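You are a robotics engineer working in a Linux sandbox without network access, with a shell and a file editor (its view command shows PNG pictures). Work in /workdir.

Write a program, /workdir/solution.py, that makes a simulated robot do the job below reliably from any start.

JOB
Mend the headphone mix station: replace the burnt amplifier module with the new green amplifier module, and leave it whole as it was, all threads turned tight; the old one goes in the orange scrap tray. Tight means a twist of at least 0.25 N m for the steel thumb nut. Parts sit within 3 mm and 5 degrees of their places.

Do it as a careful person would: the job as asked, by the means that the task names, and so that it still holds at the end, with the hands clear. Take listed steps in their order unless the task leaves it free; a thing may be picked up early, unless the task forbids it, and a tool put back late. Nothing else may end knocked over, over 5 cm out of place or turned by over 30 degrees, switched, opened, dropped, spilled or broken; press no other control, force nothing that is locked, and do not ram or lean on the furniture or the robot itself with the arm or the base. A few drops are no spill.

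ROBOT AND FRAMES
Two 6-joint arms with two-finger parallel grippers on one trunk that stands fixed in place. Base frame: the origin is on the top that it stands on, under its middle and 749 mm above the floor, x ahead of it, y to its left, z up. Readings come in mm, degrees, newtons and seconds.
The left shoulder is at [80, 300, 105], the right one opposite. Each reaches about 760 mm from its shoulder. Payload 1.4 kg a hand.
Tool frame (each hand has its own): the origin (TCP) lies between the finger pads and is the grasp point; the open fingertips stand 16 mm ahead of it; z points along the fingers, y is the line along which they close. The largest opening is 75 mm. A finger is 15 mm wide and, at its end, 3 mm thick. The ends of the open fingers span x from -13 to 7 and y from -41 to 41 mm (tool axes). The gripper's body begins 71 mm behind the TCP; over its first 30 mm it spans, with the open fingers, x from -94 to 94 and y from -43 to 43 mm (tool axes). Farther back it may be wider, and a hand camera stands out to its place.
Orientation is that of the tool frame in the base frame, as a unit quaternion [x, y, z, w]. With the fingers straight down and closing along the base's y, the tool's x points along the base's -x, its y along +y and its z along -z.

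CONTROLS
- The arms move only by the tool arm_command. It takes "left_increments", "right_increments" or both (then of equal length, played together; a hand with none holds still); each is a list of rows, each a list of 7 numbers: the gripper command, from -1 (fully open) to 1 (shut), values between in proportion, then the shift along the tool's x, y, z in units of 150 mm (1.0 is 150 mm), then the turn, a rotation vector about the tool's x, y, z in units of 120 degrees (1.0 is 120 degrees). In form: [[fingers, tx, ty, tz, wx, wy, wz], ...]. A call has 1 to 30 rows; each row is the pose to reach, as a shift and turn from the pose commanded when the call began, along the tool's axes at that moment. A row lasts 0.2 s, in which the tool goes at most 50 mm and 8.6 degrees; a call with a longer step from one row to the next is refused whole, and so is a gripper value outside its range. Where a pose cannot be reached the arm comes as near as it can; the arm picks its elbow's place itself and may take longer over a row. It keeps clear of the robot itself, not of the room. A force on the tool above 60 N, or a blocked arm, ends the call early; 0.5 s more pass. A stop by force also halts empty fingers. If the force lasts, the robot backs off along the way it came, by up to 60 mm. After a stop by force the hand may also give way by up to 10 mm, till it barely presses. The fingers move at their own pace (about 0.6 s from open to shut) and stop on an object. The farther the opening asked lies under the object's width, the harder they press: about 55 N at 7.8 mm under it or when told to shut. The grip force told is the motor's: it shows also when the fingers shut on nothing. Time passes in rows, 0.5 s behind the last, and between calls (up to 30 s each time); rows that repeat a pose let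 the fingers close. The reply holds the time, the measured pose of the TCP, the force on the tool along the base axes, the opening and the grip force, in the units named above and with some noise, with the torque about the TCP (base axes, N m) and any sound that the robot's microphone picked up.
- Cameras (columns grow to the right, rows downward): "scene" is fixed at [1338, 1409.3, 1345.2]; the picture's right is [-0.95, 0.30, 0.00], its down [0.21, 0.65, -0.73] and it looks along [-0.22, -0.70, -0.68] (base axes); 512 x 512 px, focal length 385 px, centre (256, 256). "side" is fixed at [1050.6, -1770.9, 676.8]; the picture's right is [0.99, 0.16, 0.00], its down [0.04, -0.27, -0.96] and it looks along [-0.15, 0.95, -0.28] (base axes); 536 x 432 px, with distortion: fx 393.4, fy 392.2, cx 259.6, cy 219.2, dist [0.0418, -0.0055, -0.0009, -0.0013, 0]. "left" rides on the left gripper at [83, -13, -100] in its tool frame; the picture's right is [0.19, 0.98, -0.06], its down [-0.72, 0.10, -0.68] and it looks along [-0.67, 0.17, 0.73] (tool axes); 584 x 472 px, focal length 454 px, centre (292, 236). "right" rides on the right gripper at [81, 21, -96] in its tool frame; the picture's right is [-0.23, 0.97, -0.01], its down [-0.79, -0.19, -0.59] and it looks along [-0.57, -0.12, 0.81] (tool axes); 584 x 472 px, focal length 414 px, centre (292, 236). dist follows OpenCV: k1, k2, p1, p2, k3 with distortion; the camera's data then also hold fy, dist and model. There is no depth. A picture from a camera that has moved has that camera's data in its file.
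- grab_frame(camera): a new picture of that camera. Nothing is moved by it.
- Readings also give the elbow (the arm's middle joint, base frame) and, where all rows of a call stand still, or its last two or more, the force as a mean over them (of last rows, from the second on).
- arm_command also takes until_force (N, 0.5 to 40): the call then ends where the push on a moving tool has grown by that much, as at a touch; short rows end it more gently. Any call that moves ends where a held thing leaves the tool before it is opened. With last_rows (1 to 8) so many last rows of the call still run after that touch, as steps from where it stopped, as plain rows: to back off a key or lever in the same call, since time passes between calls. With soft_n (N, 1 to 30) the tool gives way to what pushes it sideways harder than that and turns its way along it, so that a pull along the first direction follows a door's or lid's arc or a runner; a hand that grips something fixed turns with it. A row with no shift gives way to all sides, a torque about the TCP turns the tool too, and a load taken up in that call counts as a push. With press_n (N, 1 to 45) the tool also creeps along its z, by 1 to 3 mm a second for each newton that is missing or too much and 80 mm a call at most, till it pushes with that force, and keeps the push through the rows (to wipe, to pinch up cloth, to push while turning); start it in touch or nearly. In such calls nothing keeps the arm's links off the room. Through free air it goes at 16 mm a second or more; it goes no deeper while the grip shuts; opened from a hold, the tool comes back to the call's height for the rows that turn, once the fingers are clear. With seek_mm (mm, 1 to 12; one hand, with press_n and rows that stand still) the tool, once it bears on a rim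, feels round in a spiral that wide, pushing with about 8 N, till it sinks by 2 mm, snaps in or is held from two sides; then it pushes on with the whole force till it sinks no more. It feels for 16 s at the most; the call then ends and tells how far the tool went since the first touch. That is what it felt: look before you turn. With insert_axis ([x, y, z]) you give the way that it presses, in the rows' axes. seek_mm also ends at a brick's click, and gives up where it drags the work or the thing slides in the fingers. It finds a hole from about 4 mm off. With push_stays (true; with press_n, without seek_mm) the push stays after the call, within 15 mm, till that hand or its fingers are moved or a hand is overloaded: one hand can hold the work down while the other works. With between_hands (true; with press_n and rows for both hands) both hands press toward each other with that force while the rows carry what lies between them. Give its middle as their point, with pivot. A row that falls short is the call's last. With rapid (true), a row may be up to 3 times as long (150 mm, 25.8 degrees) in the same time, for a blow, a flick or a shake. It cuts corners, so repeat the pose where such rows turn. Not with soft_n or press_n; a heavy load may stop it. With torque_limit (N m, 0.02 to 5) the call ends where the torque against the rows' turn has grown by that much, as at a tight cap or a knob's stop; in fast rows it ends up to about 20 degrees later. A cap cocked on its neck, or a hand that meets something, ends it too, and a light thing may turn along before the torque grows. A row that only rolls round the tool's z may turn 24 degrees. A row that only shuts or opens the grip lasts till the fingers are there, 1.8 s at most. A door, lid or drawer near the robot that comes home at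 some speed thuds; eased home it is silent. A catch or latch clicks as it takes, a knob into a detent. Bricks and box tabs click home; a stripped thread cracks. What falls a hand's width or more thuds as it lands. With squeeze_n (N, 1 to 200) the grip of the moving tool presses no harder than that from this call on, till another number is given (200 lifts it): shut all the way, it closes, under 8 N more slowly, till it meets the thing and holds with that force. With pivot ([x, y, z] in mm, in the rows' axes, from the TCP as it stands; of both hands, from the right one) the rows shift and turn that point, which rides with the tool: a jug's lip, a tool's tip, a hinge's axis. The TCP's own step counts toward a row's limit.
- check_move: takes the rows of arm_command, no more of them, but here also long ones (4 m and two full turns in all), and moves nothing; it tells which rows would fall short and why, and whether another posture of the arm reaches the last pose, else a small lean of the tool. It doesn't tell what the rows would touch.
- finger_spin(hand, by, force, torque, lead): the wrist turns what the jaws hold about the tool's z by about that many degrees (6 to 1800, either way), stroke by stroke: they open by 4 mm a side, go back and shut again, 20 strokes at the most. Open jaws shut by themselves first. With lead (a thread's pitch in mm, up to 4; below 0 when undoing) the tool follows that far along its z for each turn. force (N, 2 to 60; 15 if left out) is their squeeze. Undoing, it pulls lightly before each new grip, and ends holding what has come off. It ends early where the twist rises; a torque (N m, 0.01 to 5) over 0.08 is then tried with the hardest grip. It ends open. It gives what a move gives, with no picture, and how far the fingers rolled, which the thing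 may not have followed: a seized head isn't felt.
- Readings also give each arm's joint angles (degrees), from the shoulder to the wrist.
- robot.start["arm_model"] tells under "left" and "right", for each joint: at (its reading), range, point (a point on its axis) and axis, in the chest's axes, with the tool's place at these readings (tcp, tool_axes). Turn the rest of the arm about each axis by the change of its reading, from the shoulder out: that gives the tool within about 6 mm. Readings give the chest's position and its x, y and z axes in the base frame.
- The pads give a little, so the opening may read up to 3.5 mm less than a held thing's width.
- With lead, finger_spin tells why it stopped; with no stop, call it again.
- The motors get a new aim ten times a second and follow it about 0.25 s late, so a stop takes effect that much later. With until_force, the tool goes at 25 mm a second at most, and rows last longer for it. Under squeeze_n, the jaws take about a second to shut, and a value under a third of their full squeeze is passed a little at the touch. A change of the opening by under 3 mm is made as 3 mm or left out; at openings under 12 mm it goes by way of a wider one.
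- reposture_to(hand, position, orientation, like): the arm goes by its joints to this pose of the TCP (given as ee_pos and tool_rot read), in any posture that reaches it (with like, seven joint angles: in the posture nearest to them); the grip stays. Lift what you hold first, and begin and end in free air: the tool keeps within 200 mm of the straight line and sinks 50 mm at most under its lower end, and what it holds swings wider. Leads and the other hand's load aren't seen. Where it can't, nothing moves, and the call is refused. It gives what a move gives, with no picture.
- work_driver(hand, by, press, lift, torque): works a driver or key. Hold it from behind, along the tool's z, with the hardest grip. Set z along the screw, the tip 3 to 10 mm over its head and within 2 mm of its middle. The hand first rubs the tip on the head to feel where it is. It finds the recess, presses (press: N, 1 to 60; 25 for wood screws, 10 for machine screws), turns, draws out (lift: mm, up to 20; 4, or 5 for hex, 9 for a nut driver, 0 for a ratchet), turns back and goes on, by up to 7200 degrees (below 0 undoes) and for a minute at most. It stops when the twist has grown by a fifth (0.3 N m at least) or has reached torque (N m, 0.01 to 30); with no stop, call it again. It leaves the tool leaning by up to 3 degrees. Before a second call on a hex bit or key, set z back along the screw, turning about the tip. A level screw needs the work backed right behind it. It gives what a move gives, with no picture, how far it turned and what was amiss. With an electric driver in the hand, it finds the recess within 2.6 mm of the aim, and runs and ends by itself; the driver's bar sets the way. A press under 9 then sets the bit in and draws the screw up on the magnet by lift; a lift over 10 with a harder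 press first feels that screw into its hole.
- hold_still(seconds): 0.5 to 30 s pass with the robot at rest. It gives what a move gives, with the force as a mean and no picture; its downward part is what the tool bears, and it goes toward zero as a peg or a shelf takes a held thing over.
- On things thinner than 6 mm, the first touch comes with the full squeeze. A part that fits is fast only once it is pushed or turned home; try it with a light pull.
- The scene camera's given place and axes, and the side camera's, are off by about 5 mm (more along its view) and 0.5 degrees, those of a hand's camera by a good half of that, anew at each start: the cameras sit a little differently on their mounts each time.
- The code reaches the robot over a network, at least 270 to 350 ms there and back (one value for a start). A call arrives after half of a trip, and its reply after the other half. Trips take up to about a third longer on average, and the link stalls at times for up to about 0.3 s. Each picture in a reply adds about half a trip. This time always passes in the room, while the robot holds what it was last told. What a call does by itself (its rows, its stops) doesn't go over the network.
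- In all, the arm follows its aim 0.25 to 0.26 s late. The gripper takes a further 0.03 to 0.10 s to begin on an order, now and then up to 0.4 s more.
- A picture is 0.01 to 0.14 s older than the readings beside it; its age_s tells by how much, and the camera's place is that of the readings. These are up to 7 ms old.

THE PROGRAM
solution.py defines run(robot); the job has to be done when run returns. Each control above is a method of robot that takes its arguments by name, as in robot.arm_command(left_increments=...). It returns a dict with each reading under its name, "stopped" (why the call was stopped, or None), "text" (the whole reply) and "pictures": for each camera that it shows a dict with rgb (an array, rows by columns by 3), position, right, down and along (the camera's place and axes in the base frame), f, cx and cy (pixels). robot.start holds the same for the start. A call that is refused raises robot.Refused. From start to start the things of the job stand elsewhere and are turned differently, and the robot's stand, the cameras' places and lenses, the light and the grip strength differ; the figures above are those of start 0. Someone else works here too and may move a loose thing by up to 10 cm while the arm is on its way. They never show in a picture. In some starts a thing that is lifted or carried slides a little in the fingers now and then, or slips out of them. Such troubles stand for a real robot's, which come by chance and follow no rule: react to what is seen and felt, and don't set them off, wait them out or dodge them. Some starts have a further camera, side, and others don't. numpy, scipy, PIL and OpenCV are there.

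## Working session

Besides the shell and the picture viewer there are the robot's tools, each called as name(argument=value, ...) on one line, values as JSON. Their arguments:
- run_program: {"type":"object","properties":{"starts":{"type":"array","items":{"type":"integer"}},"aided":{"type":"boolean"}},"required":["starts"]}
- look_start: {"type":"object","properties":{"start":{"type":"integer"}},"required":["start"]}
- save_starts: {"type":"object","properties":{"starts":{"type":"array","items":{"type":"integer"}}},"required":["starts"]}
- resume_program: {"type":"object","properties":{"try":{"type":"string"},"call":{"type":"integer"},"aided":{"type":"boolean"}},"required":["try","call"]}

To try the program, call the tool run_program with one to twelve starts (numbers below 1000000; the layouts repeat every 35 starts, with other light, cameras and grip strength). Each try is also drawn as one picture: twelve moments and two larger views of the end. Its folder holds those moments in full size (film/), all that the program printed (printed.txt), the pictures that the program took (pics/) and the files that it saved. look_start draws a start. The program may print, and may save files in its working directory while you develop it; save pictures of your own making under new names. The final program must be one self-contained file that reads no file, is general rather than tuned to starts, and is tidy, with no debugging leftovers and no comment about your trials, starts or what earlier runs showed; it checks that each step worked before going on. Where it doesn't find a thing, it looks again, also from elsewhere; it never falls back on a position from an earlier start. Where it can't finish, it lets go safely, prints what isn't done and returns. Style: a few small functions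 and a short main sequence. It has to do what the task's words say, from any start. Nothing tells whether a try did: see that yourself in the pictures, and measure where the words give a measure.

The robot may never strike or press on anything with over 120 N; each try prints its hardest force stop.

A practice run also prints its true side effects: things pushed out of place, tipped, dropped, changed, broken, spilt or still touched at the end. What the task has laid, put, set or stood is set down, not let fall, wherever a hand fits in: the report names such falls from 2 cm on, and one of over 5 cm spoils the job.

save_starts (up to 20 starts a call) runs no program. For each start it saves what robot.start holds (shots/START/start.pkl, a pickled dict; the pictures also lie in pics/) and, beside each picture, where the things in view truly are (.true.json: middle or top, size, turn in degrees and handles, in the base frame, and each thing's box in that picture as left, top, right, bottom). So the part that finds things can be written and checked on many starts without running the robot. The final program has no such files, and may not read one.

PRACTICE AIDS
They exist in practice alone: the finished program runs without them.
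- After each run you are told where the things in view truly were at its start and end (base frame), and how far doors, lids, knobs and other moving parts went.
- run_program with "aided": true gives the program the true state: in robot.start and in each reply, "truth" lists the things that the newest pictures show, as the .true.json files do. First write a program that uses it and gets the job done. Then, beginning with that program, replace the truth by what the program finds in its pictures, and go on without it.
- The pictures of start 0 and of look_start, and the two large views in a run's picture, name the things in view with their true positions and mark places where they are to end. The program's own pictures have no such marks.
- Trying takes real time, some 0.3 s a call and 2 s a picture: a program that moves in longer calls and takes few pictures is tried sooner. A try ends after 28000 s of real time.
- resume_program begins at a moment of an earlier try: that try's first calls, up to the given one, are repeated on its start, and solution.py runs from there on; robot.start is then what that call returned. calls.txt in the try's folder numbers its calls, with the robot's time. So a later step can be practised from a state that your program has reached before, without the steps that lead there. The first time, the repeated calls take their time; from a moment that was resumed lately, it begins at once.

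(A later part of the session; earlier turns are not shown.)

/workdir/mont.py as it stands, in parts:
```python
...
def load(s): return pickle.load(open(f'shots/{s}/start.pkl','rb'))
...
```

run_program(starts=[372,373,374,375,377,378,379,380,381,382,383,384])

```text
start 372: the program ran to its end; ended at 1633 s after 910 calls; force stops 0; side effects: mix nut1 is still touched; picture: runs/068_start372/film.png
truly, at the start (base frame, mm): mix station case middle [345.0, -164.0, 20.0], turned 49.0 degrees; mix station faceplate middle [345.0, -164.0, 43.0], turned 49.0 degrees; green amplifier module middle [479.0, 233.0, 12.0], turned -128.0 degrees; steel thumb nut middle [262.0, -206.0, 42.0], turned 49.0 degrees; red level knob middle [313.0, -248.0, 47.0], turned 49.0 degrees; yellow level knob middle [341.0, -217.0, 47.0], turned 49.0 degrees; green level knob middle [369.0, -185.0, 47.0], turned 49.0 degrees; blue level knob middle [396.0, -154.0, 47.0], turned 49.0 degrees; white level knob middle [424.0, -122.0, 47.0], turned 49.0 degrees; orange scrap tray top [360.0, 211.0, 4.0], turned -35.0 degrees; orange scrap tray middle [360.0, 211.0, 11.0], turned -35.0 degrees; grey spares board middle [386.0, 182.0, -1.0], turned 87.0 degrees; white fan box inner wall middle [394.0, 216.0, -174.0], turned to 0.0 degrees (shut 90.0, open 0.0); yellow kids t-shirt middle [117.0, 526.0, 23.0], its own corners (two of the hem, then the upper outer ends) [[196.0, 524.0, -7.0], [124.0, 522.0, -7.0], [76.0, 628.0, -8.0], [165.0, 445.0, -8.0]], the middle of its top edge [36.0, 556.0, -4.0], 20% lying open; blue album cassette middle [290.0, -270.0, -272.0], turned 168.0 degrees; blue album cassette middle [281.0, -313.0, -272.0], turned 169.0 degrees
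truly, at the end (base frame, mm): mix station case middle [339.0, -159.0, 20.0], turned 46.0 degrees; mix station faceplate middle [340.0, -159.0, 43.0], turned 46.0 degrees; green amplifier module middle [322.0, -143.0, 17.0], turned 45.0 degrees; steel thumb nut middle [255.0, -198.0, 42.0], turned -111.0 degrees; steel thumb nut middle [258.0, -349.0, 193.0], turned -138.0 degrees; red level knob middle [319.0, -364.0, 2.0], turned 28.0 degrees; yellow level knob middle [330.0, -1.0, 2.0], turned 60.0 degrees; green level knob middle [326.0, -450.0, 2.0], turned 27.0 degrees; blue level knob middle [326.0, 64.0, 2.0], turned 19.0 degrees; white level knob middle [416.0, -5.0, 2.0], turned 65.0 degrees; burnt amplifier module middle [361.0, 210.0, 16.0], turned 84.0 degrees; orange scrap tray top [360.0, 211.0, 4.0], turned -35.0 degrees; orange scrap tray middle [360.0, 211.0, 11.0], turned -35.0 degrees; yellow kids t-shirt middle [117.0, 526.0, 23.0], its own corners (two of the hem, then the upper outer ends) [[196.0, 524.0, -7.0], [124.0, 522.0, -7.0], [76.0, 628.0, -8.0], [165.0, 445.0, -8.0]], the middle of its top edge [36.0, 556.0, -4.0], 20% lying open; grey spares board middle [386.0, 182.0, -1.0], turned 87.0 degrees; pink polishing cloth middle [92.0, -597.0, 10.0], its own corners [[92.0, -710.0, -7.0], [84.0, -615.0, -8.0], [8.0, -532.0, -8.0], [191.0, -591.0, -8.0]], 32% lying open
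truly, parts that move: white fan box inner wall turns from 90 (shut) to 0 (open) degrees: 0 at the start, 0 to 0 on the way, 0 at the end
Stopped: there is no room for the right thumb nut. Not done: screw the right thumb nut tight; put the red knob back; put the yellow knob back; put the green knob back; put the blue knob back; put the white knob back.

start 373: the program ran to its end; ended at 2065 s after 1150 calls; force stops 0; side effects: none; picture: runs/068_start373/film.png
truly, at the start (base frame, mm): mix station case middle [247.0, -193.0, 27.0], turned -103.0 degrees; mix station faceplate middle [247.0, -193.0, 50.0], turned -103.0 degrees; green amplifier module middle [55.0, -610.0, 10.0], turned 89.0 degrees; steel thumb nut middle [299.0, -117.0, 49.0], turned -103.0 degrees; steel thumb nut middle [262.0, -285.0, 49.0], turned -103.0 degrees; red level knob middle [234.0, -104.0, 54.0], turned -103.0 degrees; yellow level knob middle [225.0, -145.0, 54.0], turned -103.0 degrees; green level knob middle [216.0, -186.0, 54.0], turned -103.0 degrees; blue level knob middle [207.0, -227.0, 54.0], turned -103.0 degrees; white level knob middle [198.0, -268.0, 54.0], turned -103.0 degrees; orange scrap tray top [268.0, -525.0, 11.0], turned 159.0 degrees; pink polishing cloth middle [253.0, 304.0, 16.0], its own corners [[230.0, 414.0, -1.0], [258.0, 323.0, -1.0], [349.0, 257.0, -1.0], [158.0, 278.0, -1.0]], 32% lying open; care kit leaflet middle [597.0, 228.0, 233.0], turned -83.0 degrees; mix station leaflet middle [643.0, -215.0, 233.0], turned -84.0 degrees; orange scrap tray middle [268.0, -525.0, 18.0], turned 159.0 degrees; grey spares board middle [183.0, -539.0, 6.0], turned -88.0 degrees
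truly, at the end (base frame, mm): mix station case middle [246.0, -194.0, 27.0], turned -101.0 degrees; mix station faceplate middle [247.0, -194.0, 50.0], turned -102.0 degrees; green amplifier module middle [270.0, -199.0, 24.0], turned -101.0 degrees; steel thumb nut middle [297.0, -117.0, 49.0], turned 39.0 degrees; steel thumb nut middle [263.0, -285.0, 49.0], turned -17.0 degrees; red level knob middle [232.0, -106.0, 54.0], turned -102.0 degrees; yellow level knob middle [223.0, -147.0, 54.0], turned -100.0 degrees; green level knob middle [215.0, -188.0, 54.0], turned -102.0 degrees; blue level knob middle [207.0, -229.0, 54.0], turned -102.0 degrees; white level knob middle [198.0, -270.0, 54.0], turned -103.0 degrees; burnt amplifier module middle [265.0, -525.0, 23.0], turned 160.0 degrees; orange scrap tray top [268.0, -525.0, 11.0], turned 159.0 degrees; pink polishing cloth middle [253.0, 304.0, 16.0], its own corners [[230.0, 414.0, -1.0], [258.0, 323.0, -1.0], [349.0, 257.0, -1.0], [158.0, 278.0, -1.0]], 32% lying open; orange scrap tray middle [268.0, -525.0, 18.0], turned 159.0 degrees; grey spares board middle [183.0, -539.0, 6.0], turned -88.0 degrees; care kit leaflet middle [597.0, 228.0, 233.0], turned -83.0 degrees
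The station is mended.

start 374: the program ran to its end; ended at 1830 s after 1011 calls; force stops 0; side effects: none; picture: runs/068_start374/film.png
truly, at the start (base frame, mm): mix station case middle [291.0, -98.0, 27.0], turned -22.0 degrees; mix station faceplate middle [291.0, -98.0, 49.0], turned -22.0 degrees; green amplifier module middle [38.0, -502.0, 19.0], turned 128.0 degrees; steel thumb nut middle [224.0, -34.0, 48.0], turned -22.0 degrees; steel thumb nut middle [383.0, -98.0, 48.0], turned -22.0 degrees; red level knob middle [201.0, -96.0, 53.0], turned -22.0 degrees; yellow level knob middle [240.0, -111.0, 53.0], turned -22.0 degrees; green level knob middle [279.0, -127.0, 53.0], turned -22.0 degrees; blue level knob middle [317.0, -143.0, 53.0], turned -22.0 degrees; white level knob middle [356.0, -159.0, 53.0], turned -22.0 degrees; orange scrap tray top [165.0, -577.0, 11.0], turned -77.0 degrees; pink polishing cloth middle [324.0, 284.0, 16.0], its own corners [[323.0, 396.0, -1.0], [333.0, 302.0, -1.0], [410.0, 220.0, -1.0], [226.0, 277.0, -1.0]], 32% lying open; mix station leaflet middle [629.0, -299.0, 232.0], turned -94.0 degrees; care kit leaflet middle [648.0, 145.0, 232.0], turned -94.0 degrees; orange scrap tray middle [165.0, -577.0, 18.0], turned -77.0 degrees; grey spares board middle [125.0, -564.0, 6.0], turned -94.0 degrees
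truly, at the end (base frame, mm): mix station case middle [292.0, -99.0, 27.0], turned -21.0 degrees; mix station faceplate middle [293.0, -99.0, 49.0], turned -21.0 degrees; green amplifier module middle [301.0, -77.0, 23.0], turned -21.0 degrees; steel thumb nut middle [224.0, -36.0, 48.0], turned -3.0 degrees; steel thumb nut middle [384.0, -99.0, 48.0], turned 138.0 degrees; red level knob middle [202.0, -98.0, 53.0], turned -20.0 degrees; yellow level knob middle [241.0, -113.0, 53.0], turned -22.0 degrees; green level knob middle [280.0, -129.0, 53.0], turned -21.0 degrees; blue level knob middle [319.0, -144.0, 53.0], turned -21.0 degrees; white level knob middle [359.0, -159.0, 53.0], turned -21.0 degrees; burnt amplifier module middle [163.0, -578.0, 23.0], turned -166.0 degrees; orange scrap tray top [165.0, -577.0, 11.0], turned -77.0 degrees; pink polishing cloth middle [324.0, 284.0, 16.0], its own corners [[323.0, 396.0, -1.0], [333.0, 302.0, -1.0], [410.0, 220.0, -1.0], [226.0, 277.0, -1.0]], 32% lying open; orange scrap tray middle [165.0, -577.0, 18.0], turned -77.0 degrees; grey spares board middle [125.0, -564.0, 6.0], turned -94.0 degrees; mix station leaflet middle [629.0, -299.0, 232.0], turned -94.0 degrees
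truly, parts that move: white fan box left front ear turns from 90 (shut) to 0 (open) degrees: -0 at the start, -0 to -0 on the way, -0 at the end; white fan box front wall turns from 90 (shut) to 0 (open) degrees: -0 at the start, -0 to -0 on the way, -0 at the end; white fan box right front ear turns from 90 (shut) to 0 (open) degrees: -0 at the start, -0 to -0 on the way, -0 at the end; white fan box wall top turns from 90 (shut) to 0 (open) degrees: 0 at the start, 0 to 0 on the way, 0 at the end; white fan box inner wall turns from 90 (shut) to 0 (open) degrees: 0 at the start, 0 to 0 on the way, 0 at the end
The station is mended.

start 375: the program ran to its end; ended at 1876 s after 1023 calls; force stops 0; side effects: none; picture: runs/068_start375/film.png
truly, at the start (base frame, mm): mix station case middle [192.0, -7.0, 28.0], turned 101.0 degrees; mix station faceplate middle [192.0, -7.0, 51.0], turned 101.0 degrees; green amplifier module middle [419.0, 303.0, 11.0], turned -13.0 degrees; steel thumb nut middle [175.0, -98.0, 50.0], turned 101.0 degrees; steel thumb nut middle [141.0, 71.0, 50.0], turned 101.0 degrees; red level knob middle [239.0, -83.0, 55.0], turned 101.0 degrees; yellow level knob middle [231.0, -42.0, 55.0], turned 101.0 degrees; green level knob middle [223.0, -1.0, 55.0], turned 101.0 degrees; blue level knob middle [215.0, 40.0, 55.0], turned 101.0 degrees; white level knob middle [207.0, 82.0, 55.0], turned 101.0 degrees; orange scrap tray top [307.0, 224.0, 12.0], turned 160.0 degrees; grey spares board middle [371.0, 215.0, 7.0], turned 67.0 degrees; orange scrap tray middle [307.0, 224.0, 19.0], turned 160.0 degrees; yellow kids t-shirt middle [141.0, 552.0, 31.0], its own corners (two of the hem, then the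 upper outer ends) [[221.0, 550.0, 1.0], [148.0, 547.0, 1.0], [101.0, 654.0, 0.0], [189.0, 471.0, 0.0]], the middle of its top edge [60.0, 582.0, 4.0], 20% lying open; pink polishing cloth middle [112.0, -571.0, 17.0], its own corners [[112.0, -684.0, 0.0], [103.0, -589.0, 0.0], [28.0, -505.0, 0.0], [210.0, -566.0, 0.0]], 32% lying open
truly, at the end (base frame, mm): mix station case middle [189.0, -8.0, 28.0], turned 101.0 degrees; mix station faceplate middle [189.0, -9.0, 51.0], turned 101.0 degrees; steel thumb nut middle [173.0, -99.0, 50.0], turned -79.0 degrees; steel thumb nut middle [139.0, 70.0, 50.0], turned 173.0 degrees; red level knob middle [237.0, -84.0, 55.0], turned 101.0 degrees; yellow level knob middle [229.0, -43.0, 55.0], turned 102.0 degrees; green level knob middle [221.0, -2.0, 55.0], turned 102.0 degrees; blue level knob middle [212.0, 39.0, 55.0], turned 101.0 degrees; white level knob middle [204.0, 80.0, 55.0], turned 102.0 degrees; burnt amplifier module middle [307.0, 223.0, 24.0], turned 159.0 degrees; orange scrap tray top [307.0, 224.0, 12.0], turned 160.0 degrees; orange scrap tray middle [307.0, 224.0, 19.0], turned 160.0 degrees; grey spares board middle [371.0, 215.0, 7.0], turned 67.0 degrees; yellow kids t-shirt middle [141.0, 552.0, 31.0], its own corners (two of the hem, then the upper outer ends) [[221.0, 550.0, 1.0], [148.0, 547.0, 1.0], [101.0, 654.0, 0.0], [189.0, 471.0, 0.0]], the middle of its top edge [60.0, 582.0, 4.0], 20% lying open; pink polishing cloth middle [112.0, -571.0, 17.0], its own corners [[112.0, -684.0, 0.0], [103.0, -589.0, 0.0], [28.0, -505.0, 0.0], [210.0, -566.0, 0.0]], 32% lying open
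The station is mended.

start 377: the program ran to its end; ended at 1954 s after 1107 calls; force stops 0; side effects: none; picture: runs/068_start377/film.png
truly, at the start (base frame, mm): mix station case middle [339.0, -16.0, 21.0], turned 88.0 degrees; mix station faceplate middle [339.0, -16.0, 44.0], turned 88.0 degrees; green amplifier module middle [452.0, 258.0, 4.0], turned 91.0 degrees; red level knob middle [369.0, -100.0, 48.0], turned 88.0 degrees; yellow level knob middle [370.0, -58.0, 48.0], turned 88.0 degrees; green level knob middle [371.0, -16.0, 48.0], turned 88.0 degrees; blue level knob middle [372.0, 26.0, 48.0], turned 88.0 degrees; white level knob middle [374.0, 68.0, 48.0], turned 88.0 degrees; orange scrap tray top [276.0, 342.0, 5.0], turned 172.0 degrees; grey spares board middle [334.0, 335.0, 0.0], turned 94.0 degrees; orange scrap tray middle [276.0, 342.0, 12.0], turned 172.0 degrees; white fan box front wall middle [346.0, 311.0, -173.0], turned to -0.0 degrees (shut 90.0, open 0.0); white fan box left front ear middle [348.0, 202.0, -173.0], turned to -0.0 degrees (shut 90.0, open 0.0); white fan box middle [254.0, 311.0, -173.0], turned 90.0 degrees; white fan box left side middle [254.0, 202.0, -173.0], turned to -0.0 degrees (shut 90.0, open 0.0); pink polishing cloth middle [163.0, -525.0, 10.0], its own corners [[173.0, -637.0, -7.0], [156.0, -543.0, -7.0], [74.0, -466.0, -7.0], [261.0, -511.0, -7.0]], 32% lying open
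truly, at the end (base frame, mm): mix station case middle [340.0, -19.0, 21.0], turned 94.0 degrees; mix station faceplate middle [341.0, -20.0, 44.0], turned 94.0 degrees; green amplifier module middle [316.0, -20.0, 18.0], turned 94.0 degrees; steel thumb nut middle [301.0, 65.0, 43.0], turned 65.0 degrees; red level knob middle [378.0, -100.0, 48.0], turned 95.0 degrees; yellow level knob middle [375.0, -59.0, 48.0], turned 94.0 degrees; green level knob middle [372.0, -17.0, 48.0], turned 93.0 degrees; blue level knob middle [369.0, 25.0, 48.0], turned 94.0 degrees; white level knob middle [367.0, 67.0, 48.0], turned 93.0 degrees; burnt amplifier module middle [276.0, 348.0, 17.0], turned -97.0 degrees; orange scrap tray top [276.0, 342.0, 5.0], turned 172.0 degrees; orange scrap tray middle [276.0, 342.0, 12.0], turned 172.0 degrees; grey spares board middle [334.0, 335.0, 0.0], turned 94.0 degrees; pink polishing cloth middle [163.0, -525.0, 10.0], its own corners [[173.0, -637.0, -7.0], [156.0, -543.0, -7.0], [74.0, -466.0, -7.0], [261.0, -511.0, -7.0]], 32% lying open; yellow kids t-shirt middle [95.0, 597.0, 24.0], its own corners (two of the hem, then the upper outer ends) [[174.0, 601.0, -6.0], [102.0, 593.0, -6.0], [46.0, 695.0, -7.0], [150.0, 520.0, -7.0]], the middle of its top edge [12.0, 620.0, -3.0], 20% lying open; white fan box middle [254.0, 311.0, -173.0], turned 90.0 degrees
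truly, parts that move: white fan box front wall turns from 90 (shut) to 0 (open) degrees: -0 at the start, -0 to -0 on the way, -0 at the end; white fan box left front ear turns from 90 (shut) to 0 (open) degrees: -0 at the start, -0 to -0 on the way, -0 at the end; white fan box left side turns from 90 (shut) to 0 (open) degrees: -0 at the start, -0 to -0 on the way, -0 at the end
The station is mended.

start 378: the program ran to its end; ended at 1899 s after 1101 calls; force stops 0; side effects: none; picture: runs/068_start378/film.png
truly, at the start (base frame, mm): mix station case middle [240.0, -113.0, 24.0], turned 26.0 degrees; mix station faceplate middle [240.0, -113.0, 46.0], turned 26.0 degrees; green amplifier module middle [354.0, 258.0, 18.0], turned -89.0 degrees; steel thumb nut middle [148.0, -120.0, 45.0], turned 26.0 degrees; steel thumb nut middle [303.0, -45.0, 45.0], turned 26.0 degrees; red level knob middle [179.0, -178.0, 50.0], turned 26.0 degrees; yellow level knob middle [216.0, -160.0, 50.0], turned 26.0 degrees; green level knob middle [254.0, -142.0, 50.0], turned 26.0 degrees; blue level knob middle [292.0, -124.0, 50.0], turned 26.0 degrees; white level knob middle [330.0, -105.0, 50.0], turned 26.0 degrees; orange scrap tray top [273.0, 270.0, 8.0], turned 10.0 degrees; grey spares board middle [299.0, 257.0, 3.0], turned 91.0 degrees; orange scrap tray middle [273.0, 270.0, 15.0], turned 10.0 degrees; black stylus scale middle [281.0, 255.0, -292.0], turned 91.0 degrees
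truly, at the end (base frame, mm): mix station case middle [240.0, -113.0, 24.0], turned 26.0 degrees; mix station faceplate middle [241.0, -112.0, 46.0], turned 26.0 degrees; green amplifier module middle [230.0, -91.0, 20.0], turned 25.0 degrees; steel thumb nut middle [148.0, -119.0, 45.0], turned -168.0 degrees; steel thumb nut middle [303.0, -45.0, 45.0], turned 84.0 degrees; red level knob middle [178.0, -178.0, 50.0], turned 25.0 degrees; yellow level knob middle [216.0, -160.0, 50.0], turned 26.0 degrees; green level knob middle [254.0, -142.0, 50.0], turned 25.0 degrees; blue level knob middle [292.0, -123.0, 50.0], turned 26.0 degrees; white level knob middle [330.0, -105.0, 50.0], turned 26.0 degrees; burnt amplifier module middle [274.0, 269.0, 20.0], turned 10.0 degrees; orange scrap tray top [273.0, 270.0, 8.0], turned 10.0 degrees; orange scrap tray middle [273.0, 270.0, 15.0], turned 10.0 degrees; grey spares board middle [299.0, 257.0, 3.0], turned 91.0 degrees; pink polishing cloth middle [0.0, -535.0, 13.0], its own corners [[0.0, -647.0, -4.0], [-9.0, -552.0, -4.0], [-84.0, -469.0, -4.0], [98.0, -528.0, -4.0]], 32% lying open; yellow kids t-shirt middle [25.0, 589.0, 27.0], its own corners (two of the hem, then the upper outer ends) [[105.0, 587.0, -4.0], [32.0, 584.0, -4.0], [-15.0, 691.0, -4.0], [73.0, 508.0, -4.0]], the middle of its top edge [-56.0, 619.0, 0.0], 20% lying open
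The station is mended.

start 379: the program ran to its end; ended at 1969 s after 1116 calls; force stops 0; side effects: none; picture: runs/068_start379/film.png
truly, at the start (base frame, mm): mix station case middle [213.0, -89.0, 28.0], turned -179.0 degrees; mix station faceplate middle [213.0, -89.0, 51.0], turned -179.0 degrees; green amplifier module middle [326.0, 299.0, 20.0], turned 137.0 degrees; steel thumb nut middle [128.0, -125.0, 50.0], turned -179.0 degrees; red level knob middle [297.0, -55.0, 55.0], turned -179.0 degrees; yellow level knob middle [255.0, -56.0, 55.0], turned -179.0 degrees; green level knob middle [213.0, -57.0, 55.0], turned -179.0 degrees; blue level knob middle [171.0, -58.0, 55.0], turned -179.0 degrees; white level knob middle [129.0, -59.0, 55.0], turned -179.0 degrees; orange scrap tray top [252.0, 254.0, 12.0], turned -87.0 degrees; grey spares board middle [294.0, 243.0, 7.0], turned 85.0 degrees; orange scrap tray middle [252.0, 254.0, 19.0], turned -87.0 degrees; blue album cassette middle [249.0, -359.0, -264.0], turned -173.0 degrees; pink polishing cloth middle [69.0, -578.0, 17.0], its own corners [[76.0, -690.0, 0.0], [62.0, -596.0, 0.0], [-19.0, -517.0, 0.0], [167.0, -566.0, 0.0]], 32% lying open
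truly, at the end (base frame, mm): mix station case middle [214.0, -91.0, 28.0], turned -178.0 degrees; mix station faceplate middle [215.0, -92.0, 51.0], turned -178.0 degrees; steel thumb nut middle [302.0, -122.0, 50.0], turned 32.0 degrees; steel thumb nut middle [130.0, -129.0, 50.0], turned -167.0 degrees; red level knob middle [297.0, -56.0, 55.0], turned -178.0 degrees; yellow level knob middle [255.0, -58.0, 55.0], turned -179.0 degrees; green level knob middle [213.0, -59.0, 55.0], turned -179.0 degrees; blue level knob middle [171.0, -61.0, 55.0], turned -178.0 degrees; white level knob middle [129.0, -63.0, 55.0], turned -177.0 degrees; burnt amplifier module middle [253.0, 254.0, 24.0], turned -176.0 degrees; orange scrap tray top [252.0, 254.0, 12.0], turned -87.0 degrees; orange scrap tray middle [252.0, 254.0, 19.0], turned -87.0 degrees; grey spares board middle [294.0, 243.0, 7.0], turned 85.0 degrees; yellow kids t-shirt middle [32.0, 545.0, 31.0], its own corners (two of the hem, then the upper outer ends) [[111.0, 548.0, 1.0], [39.0, 541.0, 0.0], [-14.0, 645.0, 0.0], [85.0, 467.0, 0.0]], the middle of its top edge [-51.0, 570.0, 4.0], 20% lying open; pink polishing cloth middle [69.0, -578.0, 17.0], its own corners [[76.0, -690.0, 0.0], [62.0, -596.0, 0.0], [-19.0, -517.0, 0.0], [167.0, -566.0, 0.0]], 32% lying open
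The station is mended.

start 380: the program ran to its end; ended at 2267 s after 1276 calls; force stops 0; side effects: none; picture: runs/068_start380/film.png
truly, at the start (base frame, mm): mix station case middle [207.0, -13.0, 27.0], turned 21.0 degrees; mix station faceplate middle [207.0, -13.0, 50.0], turned 21.0 degrees; green amplifier module middle [382.0, 188.0, 19.0], turned -79.0 degrees; steel thumb nut middle [115.0, -12.0, 49.0], turned 21.0 degrees; steel thumb nut middle [276.0, 49.0, 49.0], turned 21.0 degrees; red level knob middle [140.0, -73.0, 54.0], turned 21.0 degrees; yellow level knob middle [179.0, -58.0, 54.0], turned 21.0 degrees; green level knob middle [218.0, -43.0, 54.0], turned 21.0 degrees; blue level knob middle [258.0, -28.0, 54.0], turned 21.0 degrees; white level knob middle [297.0, -13.0, 54.0], turned 21.0 degrees; orange scrap tray top [227.0, 233.0, 11.0], turned 127.0 degrees; grey spares board middle [277.0, 230.0, 6.0], turned 86.0 degrees; orange scrap tray middle [227.0, 233.0, 18.0], turned 127.0 degrees; white fan box inner wall middle [314.0, 245.0, -167.0], turned to 0.0 degrees (shut 90.0, open 0.0); white fan box wall top middle [289.0, 245.0, -167.0], turned to 0.0 degrees (shut 90.0, open 0.0); white fan box right front ear middle [268.0, 355.0, -167.0], turned to -0.0 degrees (shut 90.0, open 0.0)
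truly, at the end (base frame, mm): mix station case middle [207.0, -19.0, 27.0], turned 23.0 degrees; mix station faceplate middle [207.0, -20.0, 50.0], turned 23.0 degrees; green amplifier module middle [197.0, 3.0, 24.0], turned 23.0 degrees; steel thumb nut middle [114.0, -22.0, 49.0], turned 48.0 degrees; steel thumb nut middle [272.0, 46.0, 49.0], turned -38.0 degrees; red level knob middle [142.0, -82.0, 54.0], turned 22.0 degrees; yellow level knob middle [181.0, -65.0, 54.0], turned 24.0 degrees; green level knob middle [219.0, -49.0, 54.0], turned 24.0 degrees; blue level knob middle [258.0, -32.0, 54.0], turned 24.0 degrees; white level knob middle [296.0, -15.0, 54.0], turned 24.0 degrees; burnt amplifier module middle [224.0, 230.0, 23.0], turned 7.0 degrees; orange scrap tray top [227.0, 233.0, 11.0], turned 127.0 degrees; orange scrap tray middle [227.0, 233.0, 18.0], turned 127.0 degrees; grey spares board middle [277.0, 230.0, 6.0], turned 86.0 degrees; yellow kids t-shirt middle [19.0, 538.0, 30.0], its own corners (two of the hem, then the upper outer ends) [[98.0, 541.0, 0.0], [26.0, 534.0, 0.0], [-28.0, 638.0, -1.0], [72.0, 460.0, -1.0]], the middle of its top edge [-64.0, 563.0, 3.0], 20% lying open; pink polishing cloth middle [61.0, -585.0, 16.0], its own corners [[68.0, -697.0, -1.0], [53.0, -603.0, -1.0], [-27.0, -524.0, -1.0], [159.0, -573.0, -1.0]], 32% lying open
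truly, parts that move: white fan box inner wall turns from 90 (shut) to 0 (open) degrees: 0 at the start, 0 to 0 on the way, 0 at the end; white fan box wall top turns from 90 (shut) to 0 (open) degrees: 0 at the start, 0 to 0 on the way, 0 at the end; white fan box right front ear turns from 90 (shut) to 0 (open) degrees: -0 at the start, -0 to -0 on the way, -0 at the end; white fan box front wall turns from 90 (shut) to 0 (open) degrees: -0 at the start, -0 to -0 on the way, -0 at the end; white fan box left front ear turns from 90 (shut) to 0 (open) degrees: -0 at the start, -0 to -0 on the way, -0 at the end
The station is mended.

start 381: the program ran to its end; ended at 2033 s after 1175 calls; force stops 0; side effects: care leaflet was pushed out of place; picture: runs/068_start381/film.png
truly, at the start (base frame, mm): mix station case middle [316.0, -1.0, 29.0], turned 132.0 degrees; mix station faceplate middle [316.0, -1.0, 51.0], turned 132.0 degrees; green amplifier module middle [349.0, 314.0, 21.0], turned 178.0 degrees; steel thumb nut middle [234.0, 40.0, 50.0], turned 132.0 degrees; red level knob middle [396.0, -43.0, 55.0], turned 132.0 degrees; yellow level knob middle [368.0, -11.0, 55.0], turned 132.0 degrees; green level knob middle [340.0, 20.0, 55.0], turned 132.0 degrees; blue level knob middle [312.0, 51.0, 55.0], turned 132.0 degrees; white level knob middle [285.0, 83.0, 55.0], turned 132.0 degrees; orange scrap tray middle [287.0, 245.0, 20.0], turned 102.0 degrees; grey spares board middle [332.0, 258.0, 8.0], turned 96.0 degrees; white fan box middle [255.0, 253.0, -166.0], turned 92.0 degrees; white fan box front wall middle [347.0, 256.0, -166.0], turned to -0.0 degrees (shut 90.0, open 0.0); white fan box right side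 middle [251.0, 362.0, -166.0], turned to -0.0 degrees (shut 90.0, open 0.0); white fan box inner wall middle [398.0, 258.0, -166.0], turned to 0.0 degrees (shut 90.0, open 0.0); white fan box right front ear middle [345.0, 365.0, -166.0], turned to -0.0 degrees (shut 90.0, open 0.0)
truly, at the end (base frame, mm): mix station case middle [317.0, -3.0, 29.0], turned 132.0 degrees; mix station faceplate middle [317.0, -4.0, 51.0], turned 132.0 degrees; green amplifier module middle [299.0, -19.0, 25.0], turned 132.0 degrees; steel thumb nut middle [235.0, 39.0, 50.0], turned 154.0 degrees; red level knob middle [397.0, -45.0, 55.0], turned 132.0 degrees; yellow level knob middle [369.0, -13.0, 55.0], turned 132.0 degrees; green level knob middle [341.0, 18.0, 55.0], turned 132.0 degrees; blue level knob middle [313.0, 50.0, 55.0], turned 131.0 degrees; white level knob middle [285.0, 81.0, 55.0], turned 131.0 degrees; burnt amplifier module middle [287.0, 245.0, 25.0], turned 13.0 degrees; orange scrap tray middle [287.0, 245.0, 20.0], turned 102.0 degrees; grey spares board middle [332.0, 258.0, 8.0], turned 96.0 degrees; yellow kids t-shirt middle [85.0, 532.0, 31.0], its own corners (two of the hem, then the upper outer ends) [[164.0, 540.0, 1.0], [92.0, 528.0, 1.0], [32.0, 628.0, 1.0], [143.0, 457.0, 1.0]], the middle of its top edge [0.0, 551.0, 4.0], 20% lying open; pink polishing cloth middle [199.0, -586.0, 18.0], its own corners [[213.0, -697.0, 1.0], [193.0, -604.0, 0.0], [107.0, -531.0, 0.0], [296.0, -568.0, 0.0]], 32% lying open; white fan box right side middle [251.0, 362.0, -166.0], turned to -0.0 degrees (shut 90.0, open 0.0); orange memory stick box middle [236.0, 478.0, -150.0], turned 87.0 degrees
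truly, parts that move: white fan box front wall turns from 90 (shut) to 0 (open) degrees: -0 at the start, -0 to -0 on the way, -0 at the end; white fan box right side turns from 90 (shut) to 0 (open) degrees: -0 at the start, -0 to -0 on the way, -0 at the end; white fan box inner wall turns from 90 (shut) to 0 (open) degrees: 0 at the start, 0 to 0 on the way, 0 at the end; white fan box right front ear turns from 90 (shut) to 0 (open) degrees: -0 at the start, -0 to -0 on the way, -0 at the end; white fan box left front ear turns from 90 (shut) to 0 (open) degrees: -0 at the start, -0 to -0 on the way, -0 at the end; white fan box right lid wing turns from 90 (shut) to 0 (open) degrees: 0 at the start, 0 to 0 on the way, 0 at the end; white fan box right back ear turns from 90 (shut) to 0 (open) degrees: 0 at the start, 0 to 0 on the way, 0 at the end
The station is mended.

start 382: the program ran to its end; ended at 2042 s after 1119 calls; force stops 0; side effects: none; picture: runs/068_start382/film.png
truly, at the start (base frame, mm): mix station case middle [263.0, -39.0, 27.0], turned 20.0 degrees; mix station faceplate middle [263.0, -39.0, 50.0], turned 20.0 degrees; green amplifier module middle [381.0, 265.0, 19.0], turned -9.0 degrees; steel thumb nut middle [171.0, -37.0, 49.0], turned 20.0 degrees; steel thumb nut middle [332.0, 23.0, 49.0], turned 20.0 degrees; red level knob middle [196.0, -98.0, 54.0], turned 20.0 degrees; yellow level knob middle [235.0, -84.0, 54.0], turned 20.0 degrees; green level knob middle [275.0, -69.0, 54.0], turned 20.0 degrees; blue level knob middle [314.0, -54.0, 54.0], turned 20.0 degrees; white level knob middle [353.0, -40.0, 54.0], turned 20.0 degrees; orange scrap tray top [272.0, 239.0, 11.0], turned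 -57.0 degrees; grey spares board middle [321.0, 231.0, 6.0], turned 80.0 degrees; orange scrap tray middle [272.0, 239.0, 18.0], turned -57.0 degrees; blue album cassette middle [294.0, -274.0, -265.0], turned 169.0 degrees; blue album cassette middle [287.0, -318.0, -265.0], turned 170.0 degrees; black stylus scale middle [325.0, 206.0, -289.0], turned 96.0 degrees
truly, at the end (base frame, mm): mix station case middle [263.0, -37.0, 27.0], turned 19.0 degrees; mix station faceplate middle [264.0, -37.0, 50.0], turned 20.0 degrees; green amplifier module middle [255.0, -14.0, 24.0], turned 19.0 degrees; steel thumb nut middle [171.0, -34.0, 49.0], turned 41.0 degrees; steel thumb nut middle [333.0, 24.0, 49.0], turned 147.0 degrees; red level knob middle [195.0, -95.0, 54.0], turned 20.0 degrees; yellow level knob middle [234.0, -81.0, 54.0], turned 19.0 degrees; green level knob middle [274.0, -67.0, 54.0], turned 20.0 degrees; blue level knob middle [314.0, -53.0, 54.0], turned 20.0 degrees; white level knob middle [353.0, -39.0, 54.0], turned 19.0 degrees; burnt amplifier module middle [271.0, 238.0, 23.0], turned -177.0 degrees; orange scrap tray top [272.0, 239.0, 11.0], turned -57.0 degrees; orange scrap tray middle [272.0, 239.0, 18.0], turned -57.0 degrees; grey spares board middle [321.0, 231.0, 6.0], turned 80.0 degrees; yellow kids t-shirt middle [43.0, 518.0, 30.0], its own corners (two of the hem, then the upper outer ends) [[123.0, 522.0, 0.0], [51.0, 514.0, 0.0], [-5.0, 617.0, -1.0], [98.0, 441.0, -1.0]], the middle of its top edge [-40.0, 541.0, 3.0], 20% lying open; pink polishing cloth middle [109.0, -604.0, 17.0], its own corners [[118.0, -716.0, 0.0], [102.0, -622.0, -1.0], [20.0, -545.0, -1.0], [207.0, -590.0, -1.0]], 32% lying open
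The station is mended.

start 383: the program ran to its end; ended at 1823 s after 1042 calls; force stops 0; side effects: none; picture: runs/068_start383/film.png
truly, at the start (base frame, mm): mix station case middle [201.0, -33.0, 28.0], turned -147.0 degrees; mix station faceplate middle [201.0, -33.0, 51.0], turned -147.0 degrees; green amplifier module middle [97.0, -494.0, 21.0], turned 21.0 degrees; steel thumb nut middle [292.0, -14.0, 50.0], turned -147.0 degrees; steel thumb nut middle [148.0, -109.0, 50.0], turned -147.0 degrees; red level knob middle [254.0, 40.0, 55.0], turned -147.0 degrees; yellow level knob middle [218.0, 17.0, 55.0], turned -147.0 degrees; green level knob middle [183.0, -7.0, 55.0], turned -147.0 degrees; blue level knob middle [148.0, -30.0, 55.0], turned -147.0 degrees; white level knob middle [113.0, -53.0, 55.0], turned -147.0 degrees; pink polishing cloth middle [279.0, 399.0, 17.0], its own corners [[258.0, 509.0, 0.0], [284.0, 417.0, 0.0], [374.0, 349.0, 0.0], [183.0, 375.0, 0.0]], 32% lying open; care kit leaflet middle [621.0, 315.0, 234.0], turned -84.0 degrees; orange scrap tray middle [248.0, -474.0, 19.0], turned 94.0 degrees; grey spares board middle [189.0, -469.0, 7.0], turned -87.0 degrees; mix station leaflet middle [670.0, -139.0, 234.0], turned -83.0 degrees; box leaflet middle [708.0, -581.0, 234.0], turned -84.0 degrees
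truly, at the end (base frame, mm): mix station case middle [216.0, -46.0, 28.0], turned -146.0 degrees; mix station faceplate middle [216.0, -47.0, 51.0], turned -146.0 degrees; green amplifier module middle [230.0, -66.0, 24.0], turned -146.0 degrees; steel thumb nut middle [306.0, -26.0, 50.0], turned 20.0 degrees; steel thumb nut middle [164.0, -123.0, 50.0], turned -132.0 degrees; red level knob middle [268.0, 27.0, 55.0], turned -145.0 degrees; yellow level knob middle [233.0, 4.0, 55.0], turned -146.0 degrees; green level knob middle [198.0, -20.0, 55.0], turned -146.0 degrees; blue level knob middle [163.0, -43.0, 55.0], turned -146.0 degrees; white level knob middle [128.0, -67.0, 55.0], turned -145.0 degrees; burnt amplifier module middle [250.0, -479.0, 24.0], turned -56.0 degrees; orange scrap tray top [247.0, -474.0, 12.0], turned 94.0 degrees; pink polishing cloth middle [279.0, 399.0, 17.0], its own corners [[258.0, 509.0, 0.0], [284.0, 417.0, 0.0], [374.0, 349.0, 0.0], [183.0, 375.0, 0.0]], 32% lying open; orange scrap tray middle [247.0, -474.0, 19.0], turned 94.0 degrees; grey spares board middle [189.0, -469.0, 7.0], turned -87.0 degrees; care kit leaflet middle [621.0, 315.0, 234.0], turned -84.0 degrees
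The station is mended.

start 384: the program ran to its end; ended at 2023 s after 1122 calls; force stops 0; side effects: none; picture: runs/068_start384/film.png
truly, at the start (base frame, mm): mix station case middle [324.0, -1.0, 22.0], turned 84.0 degrees; mix station faceplate middle [324.0, -1.0, 45.0], turned 84.0 degrees; green amplifier module middle [300.0, 256.0, 14.0], turned 116.0 degrees; steel thumb nut middle [282.0, -83.0, 44.0], turned 84.0 degrees; steel thumb nut middle [299.0, 88.0, 44.0], turned 84.0 degrees; red level knob middle [347.0, -87.0, 49.0], turned 84.0 degrees; yellow level knob middle [352.0, -46.0, 49.0], turned 84.0 degrees; green level knob middle [356.0, -4.0, 49.0], turned 84.0 degrees; blue level knob middle [360.0, 38.0, 49.0], turned 84.0 degrees; white level knob middle [365.0, 80.0, 49.0], turned 84.0 degrees; orange scrap tray top [223.0, 211.0, 6.0], turned -169.0 degrees; grey spares board middle [265.0, 211.0, 1.0], turned 79.0 degrees; orange scrap tray middle [223.0, 211.0, 13.0], turned -169.0 degrees; black stylus scale middle [287.0, 202.0, -294.0], turned 95.0 degrees
truly, at the end (base frame, mm): mix station case middle [320.0, -9.0, 22.0], turned 81.0 degrees; mix station faceplate middle [320.0, -10.0, 45.0], turned 81.0 degrees; green amplifier module middle [296.0, -5.0, 19.0], turned 82.0 degrees; steel thumb nut middle [273.0, -89.0, 44.0], turned 92.0 degrees; steel thumb nut middle [300.0, 81.0, 44.0], turned 94.0 degrees; red level knob middle [338.0, -97.0, 49.0], turned 82.0 degrees; yellow level knob middle [345.0, -56.0, 49.0], turned 81.0 degrees; green level knob middle [352.0, -14.0, 49.0], turned 80.0 degrees; blue level knob middle [358.0, 27.0, 49.0], turned 81.0 degrees; white level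 knob middle [365.0, 69.0, 49.0], turned 81.0 degrees; burnt amplifier module middle [220.0, 217.0, 18.0], turned 101.0 degrees; orange scrap tray top [223.0, 211.0, 6.0], turned -169.0 degrees; orange scrap tray middle [223.0, 211.0, 13.0], turned -169.0 degrees; grey spares board middle [265.0, 211.0, 1.0], turned 79.0 degrees; yellow kids t-shirt middle [9.0, 517.0, 25.0], its own corners (two of the hem, then the upper outer ends) [[88.0, 521.0, -5.0], [16.0, 513.0, -5.0], [-39.0, 616.0, -6.0], [63.0, 439.0, -6.0]], the middle of its top edge [-74.0, 541.0, -2.0], 20% lying open; pink polishing cloth middle [62.0, -605.0, 11.0], its own corners [[70.0, -717.0, -5.0], [55.0, -623.0, -6.0], [-27.0, -546.0, -6.0], [160.0, -593.0, -6.0]], 32% lying open
The station is mended.
```

```bash
cd /workdir; tail -75 runs/068_start372/calls.txt | awk '{printf "%s:%s:%s ",$1,$2,substr($4,1,5)}'; echo; ls runs/068_start372/pics | tail -12; ls runs/068_start372/pics | wc -l; ls runs/068_start381/pics | wc -l;  ls runs/068_start381/film; cat lastpics.py; cat runs/068_start372/pics/$(ls runs/068_start372/pics | grep json | tail -1) | head -c 900
```

```text
836:1507.5:arm_c 837:1508.6:arm_c 838:1510.0:arm_c 839:1510.3:check 840:1511.9:arm_c 841:1512.2:grab_ 842:1513.8:arm_c 843:1514.9:repos 844:1515.2:check 845:1520.1:arm_c 846:1521.1:repos 847:1521.7:check 848:1525.1:arm_c 849:1525.5:grab_ 850:1526.0:check 851:1527.8:arm_c 852:1529.4:arm_c 853:1529.7:grab_ 854:1531.1:arm_c 855:1532.3:arm_c 856:1533.5:arm_c 857:1534.7:arm_c 858:1535.9:arm_c 859:1538.2:arm_c 860:1538.5:grab_ 861:1539.0:check 862:1540.6:arm_c 863:1540.9:grab_ 864:1542.9:arm_c 865:1543.9:arm_c 866:1545.5:check 867:1549.5:arm_c 868:1549.9:grab_ 869:1552.0:arm_c 870:1553.0:arm_c 871:1554.4:check 872:1558.7:arm_c 873:1559.0:grab_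 874:1561.1:arm_c 875:1562.1:arm_c 876:1563.6:check 877:1567.4:arm_c 878:1567.8:check 879:1572.5:arm_c 880:1572.8:check 881:1577.2:arm_c 882:1577.6:grab_ 883:1579.7:arm_c 884:1580.7:arm_c 885:1582.2:check 886:1586.8:arm_c 887:1587.1:check 888:1591.5:arm_c 889:1591.9:check 890:1597.1:arm_c 891:1597.4:grab_ 892:1599.4:arm_c 893:1600.4:arm_c 894:1601.8:check 895:1607.0:arm_c 896:1607.4:check 897:1612.7:arm_c 898:1613.0:grab_ 899:1615.1:arm_c 900:1616.1:arm_c 901:1617.5:check 902:1619.7:arm_c 903:1620.0:grab_ 904:1622.0:arm_c 905:1623.1:arm_c 906:1624.5:check 907:1626.5:arm_c 908:1626.8:grab_ 909:1627.4:check 910:1632.6:arm_c 
933_right.json
933_right.png
943_left.json
943_left.png
952_right.json
952_right.png
959_left.json
959_left.png
964_left.json
964_left.png
969_left.json
969_left.png
374
528
00_0s.png
01_52s.png
02_100s.png
03_166s.png
04_295s.png
05_451s.png
06_728s.png
07_902s.png
08_1110s.png
09_1371s.png
10_1695s.png
11_2033s.png
import cv2,numpy as np,glob,sys
rows=[]
for r in sys.argv[1:]:
    fs=[f for f in sorted(glob.glob(f'runs/{r}/pics/*.png'),key=lambda f:int(f.split('/')[-1].split('_')[0])) if 'left' in f or 'right' in f]
    ims=[cv2.imread(f) for f in (fs[-14],fs[-6],fs[-1])]
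    for i in ims:cv2.putText(i,r,(5,20),0,.7,(0,255,255),2)
    rows.append(np.hstack([cv2.resize(i,(500,404)) for i in ims]))
cv2.imwrite('v/m1.png',np.vstack(rows))
{"position": [196.3, -103.0, 240.0], "right": [-0.4341, 0.5922, -0.6789], "down": [0.6093, 0.7481, 0.2629], "along": [0.6636, -0.2996, -0.6855], "f": 438.5, "cx": 292.0, "cy": 236.0, "age_s": 0.04}
```

View /workdir/runs/068_start372/film.png

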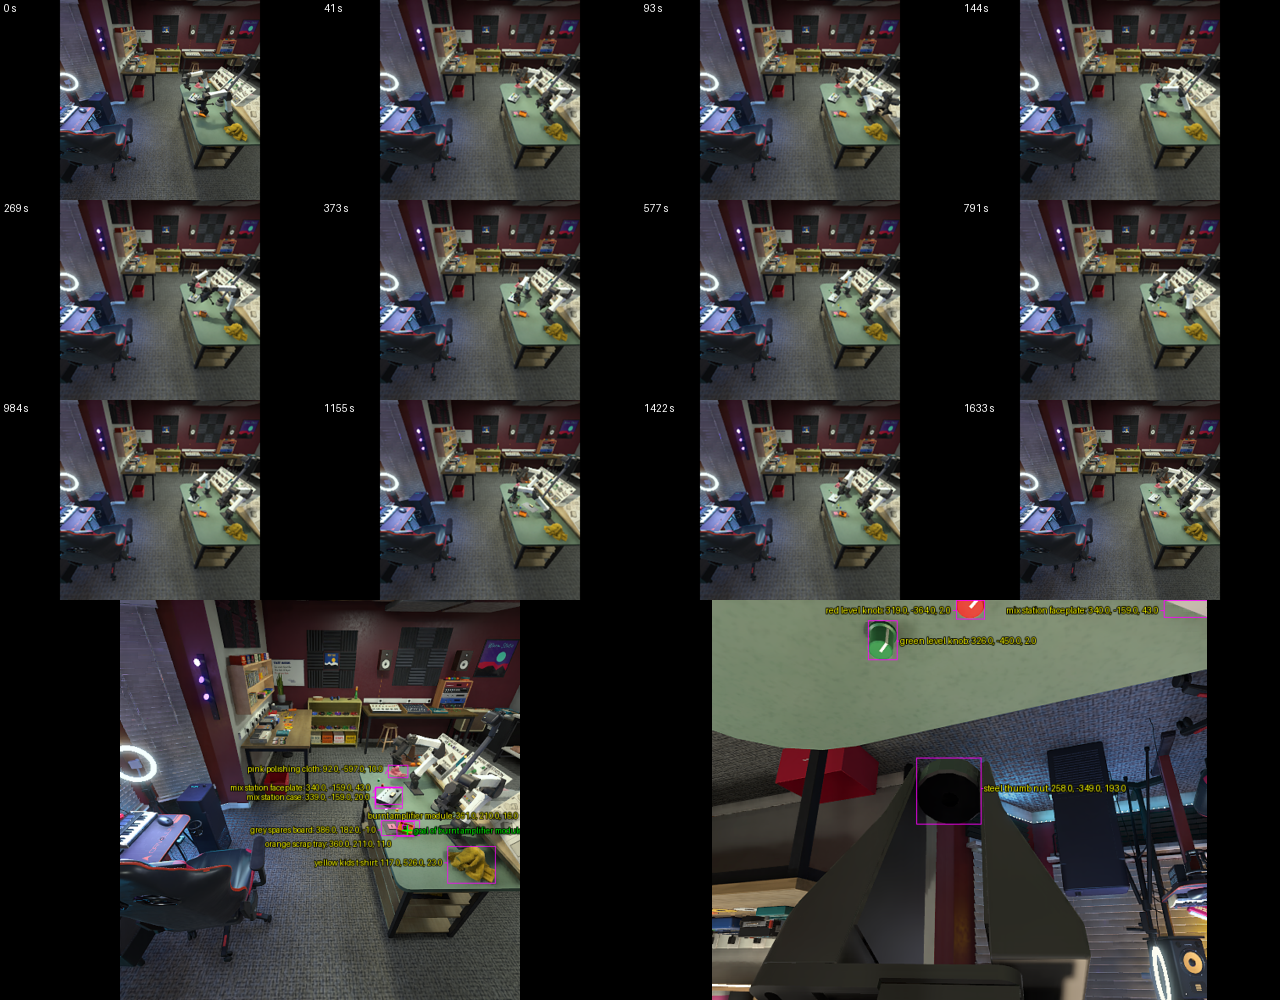

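View /workdir/runs/068_start381/film.png

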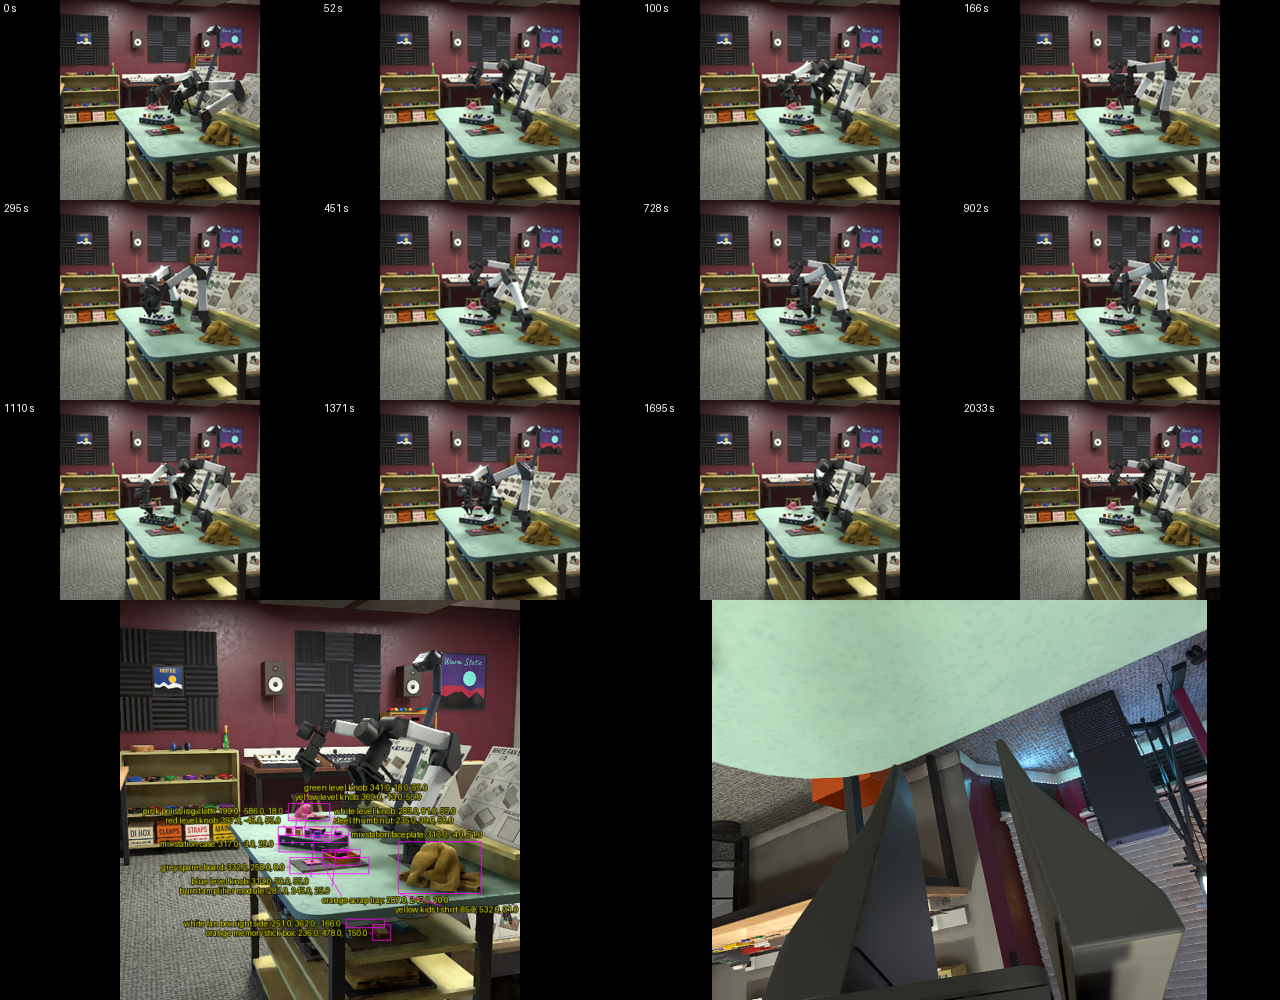

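```bash
cd /workdir && python - <<'EOF'
import cv2,numpy as np,glob,json
fs=sorted(glob.glob('runs/068_start372/pics/*.png'),key=lambda f:int(f.split('/')[-1].split('_')[0]))
ims=[]
for f in fs[-13:-4]:
    i=cv2.imread(f);d=json.load(open(f[:-3]+'json'));print(f[-13:],d['position'],d['along'],d['right'])
    cv2.putText(i,f[-13:],(5,20),0,.7,(0,255,255),2);ims.append(cv2.resize(i,(467,378)))
cv2.imwrite('v/m1.png',np.vstack([np.hstack(ims[k:k+3]) for k in (0,3,6)]))
fs=sorted(glob.glob('runs/068_start381/film/*.png'));ims=[]
for f in fs:
    i=cv2.imread(f);h,w=i.shape[:2];i=cv2.resize(i[int(.2*h):int(.72*h),int(.42*w):],(400,360),interpolation=cv2.INTER_CUBIC)
    cv2.putText(i,f.split('/')[-1],(5,20),0,.7,(0,255,255),2);ims.append(i)
print(h,w)
cv2.imwrite('v/m2.png',np.vstack([np.hstack(ims[k:k+4]) for k in (0,4,8)]))
for n in (31,311):
  seen=set()
  for f in glob.glob(f'shots/{n}/pics/*true.json'):
    for t in json.load(open(f))['things']:
        if ('leaflet' in t['name'] or 'rack' in t['name'] or 'bench' in t['name']) and t['name'] not in seen:seen.add(t['name']);print(n,t)
EOF
```

```text
/887_left.png [292.7, 36.7, 134.2] [0.5567, -0.7305, -0.3956] [0.4401, 0.6633, -0.6054]
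901_right.png [199.6, -130.1, 178.6] [0.4212, -0.4836, -0.7672] [0.7116, 0.7007, -0.051]
909_right.png [327.8, 132.2, 144.7] [0.3473, -0.5002, -0.7932] [0.7933, 0.6078, -0.036]
913_right.png [336.3, 137.4, 120.1] [0.2742, -0.5421, -0.7943] [0.8534, 0.5179, -0.059]
920_right.png [339.7, 137.4, 115.9] [0.2602, -0.5447, -0.7972] [0.858, 0.5093, -0.0679]
923_right.png [339.7, 138.2, 138.4] [0.262, -0.545, -0.7964] [0.8572, 0.5105, -0.0674]
928_right.png [251.1, -305.7, 239.8] [0.2195, 0.26, -0.9403] [0.9652, 0.0824, 0.2481]
933_right.png [316.5, -90.9, 295.6] [0.4096, -0.3725, -0.8327] [0.8603, 0.4611, 0.2169]
/943_left.png [238.9, -14.5, 247.4] [0.2453, -0.3262, -0.9129] [0.2852, -0.8758, 0.3896]
400 640
```

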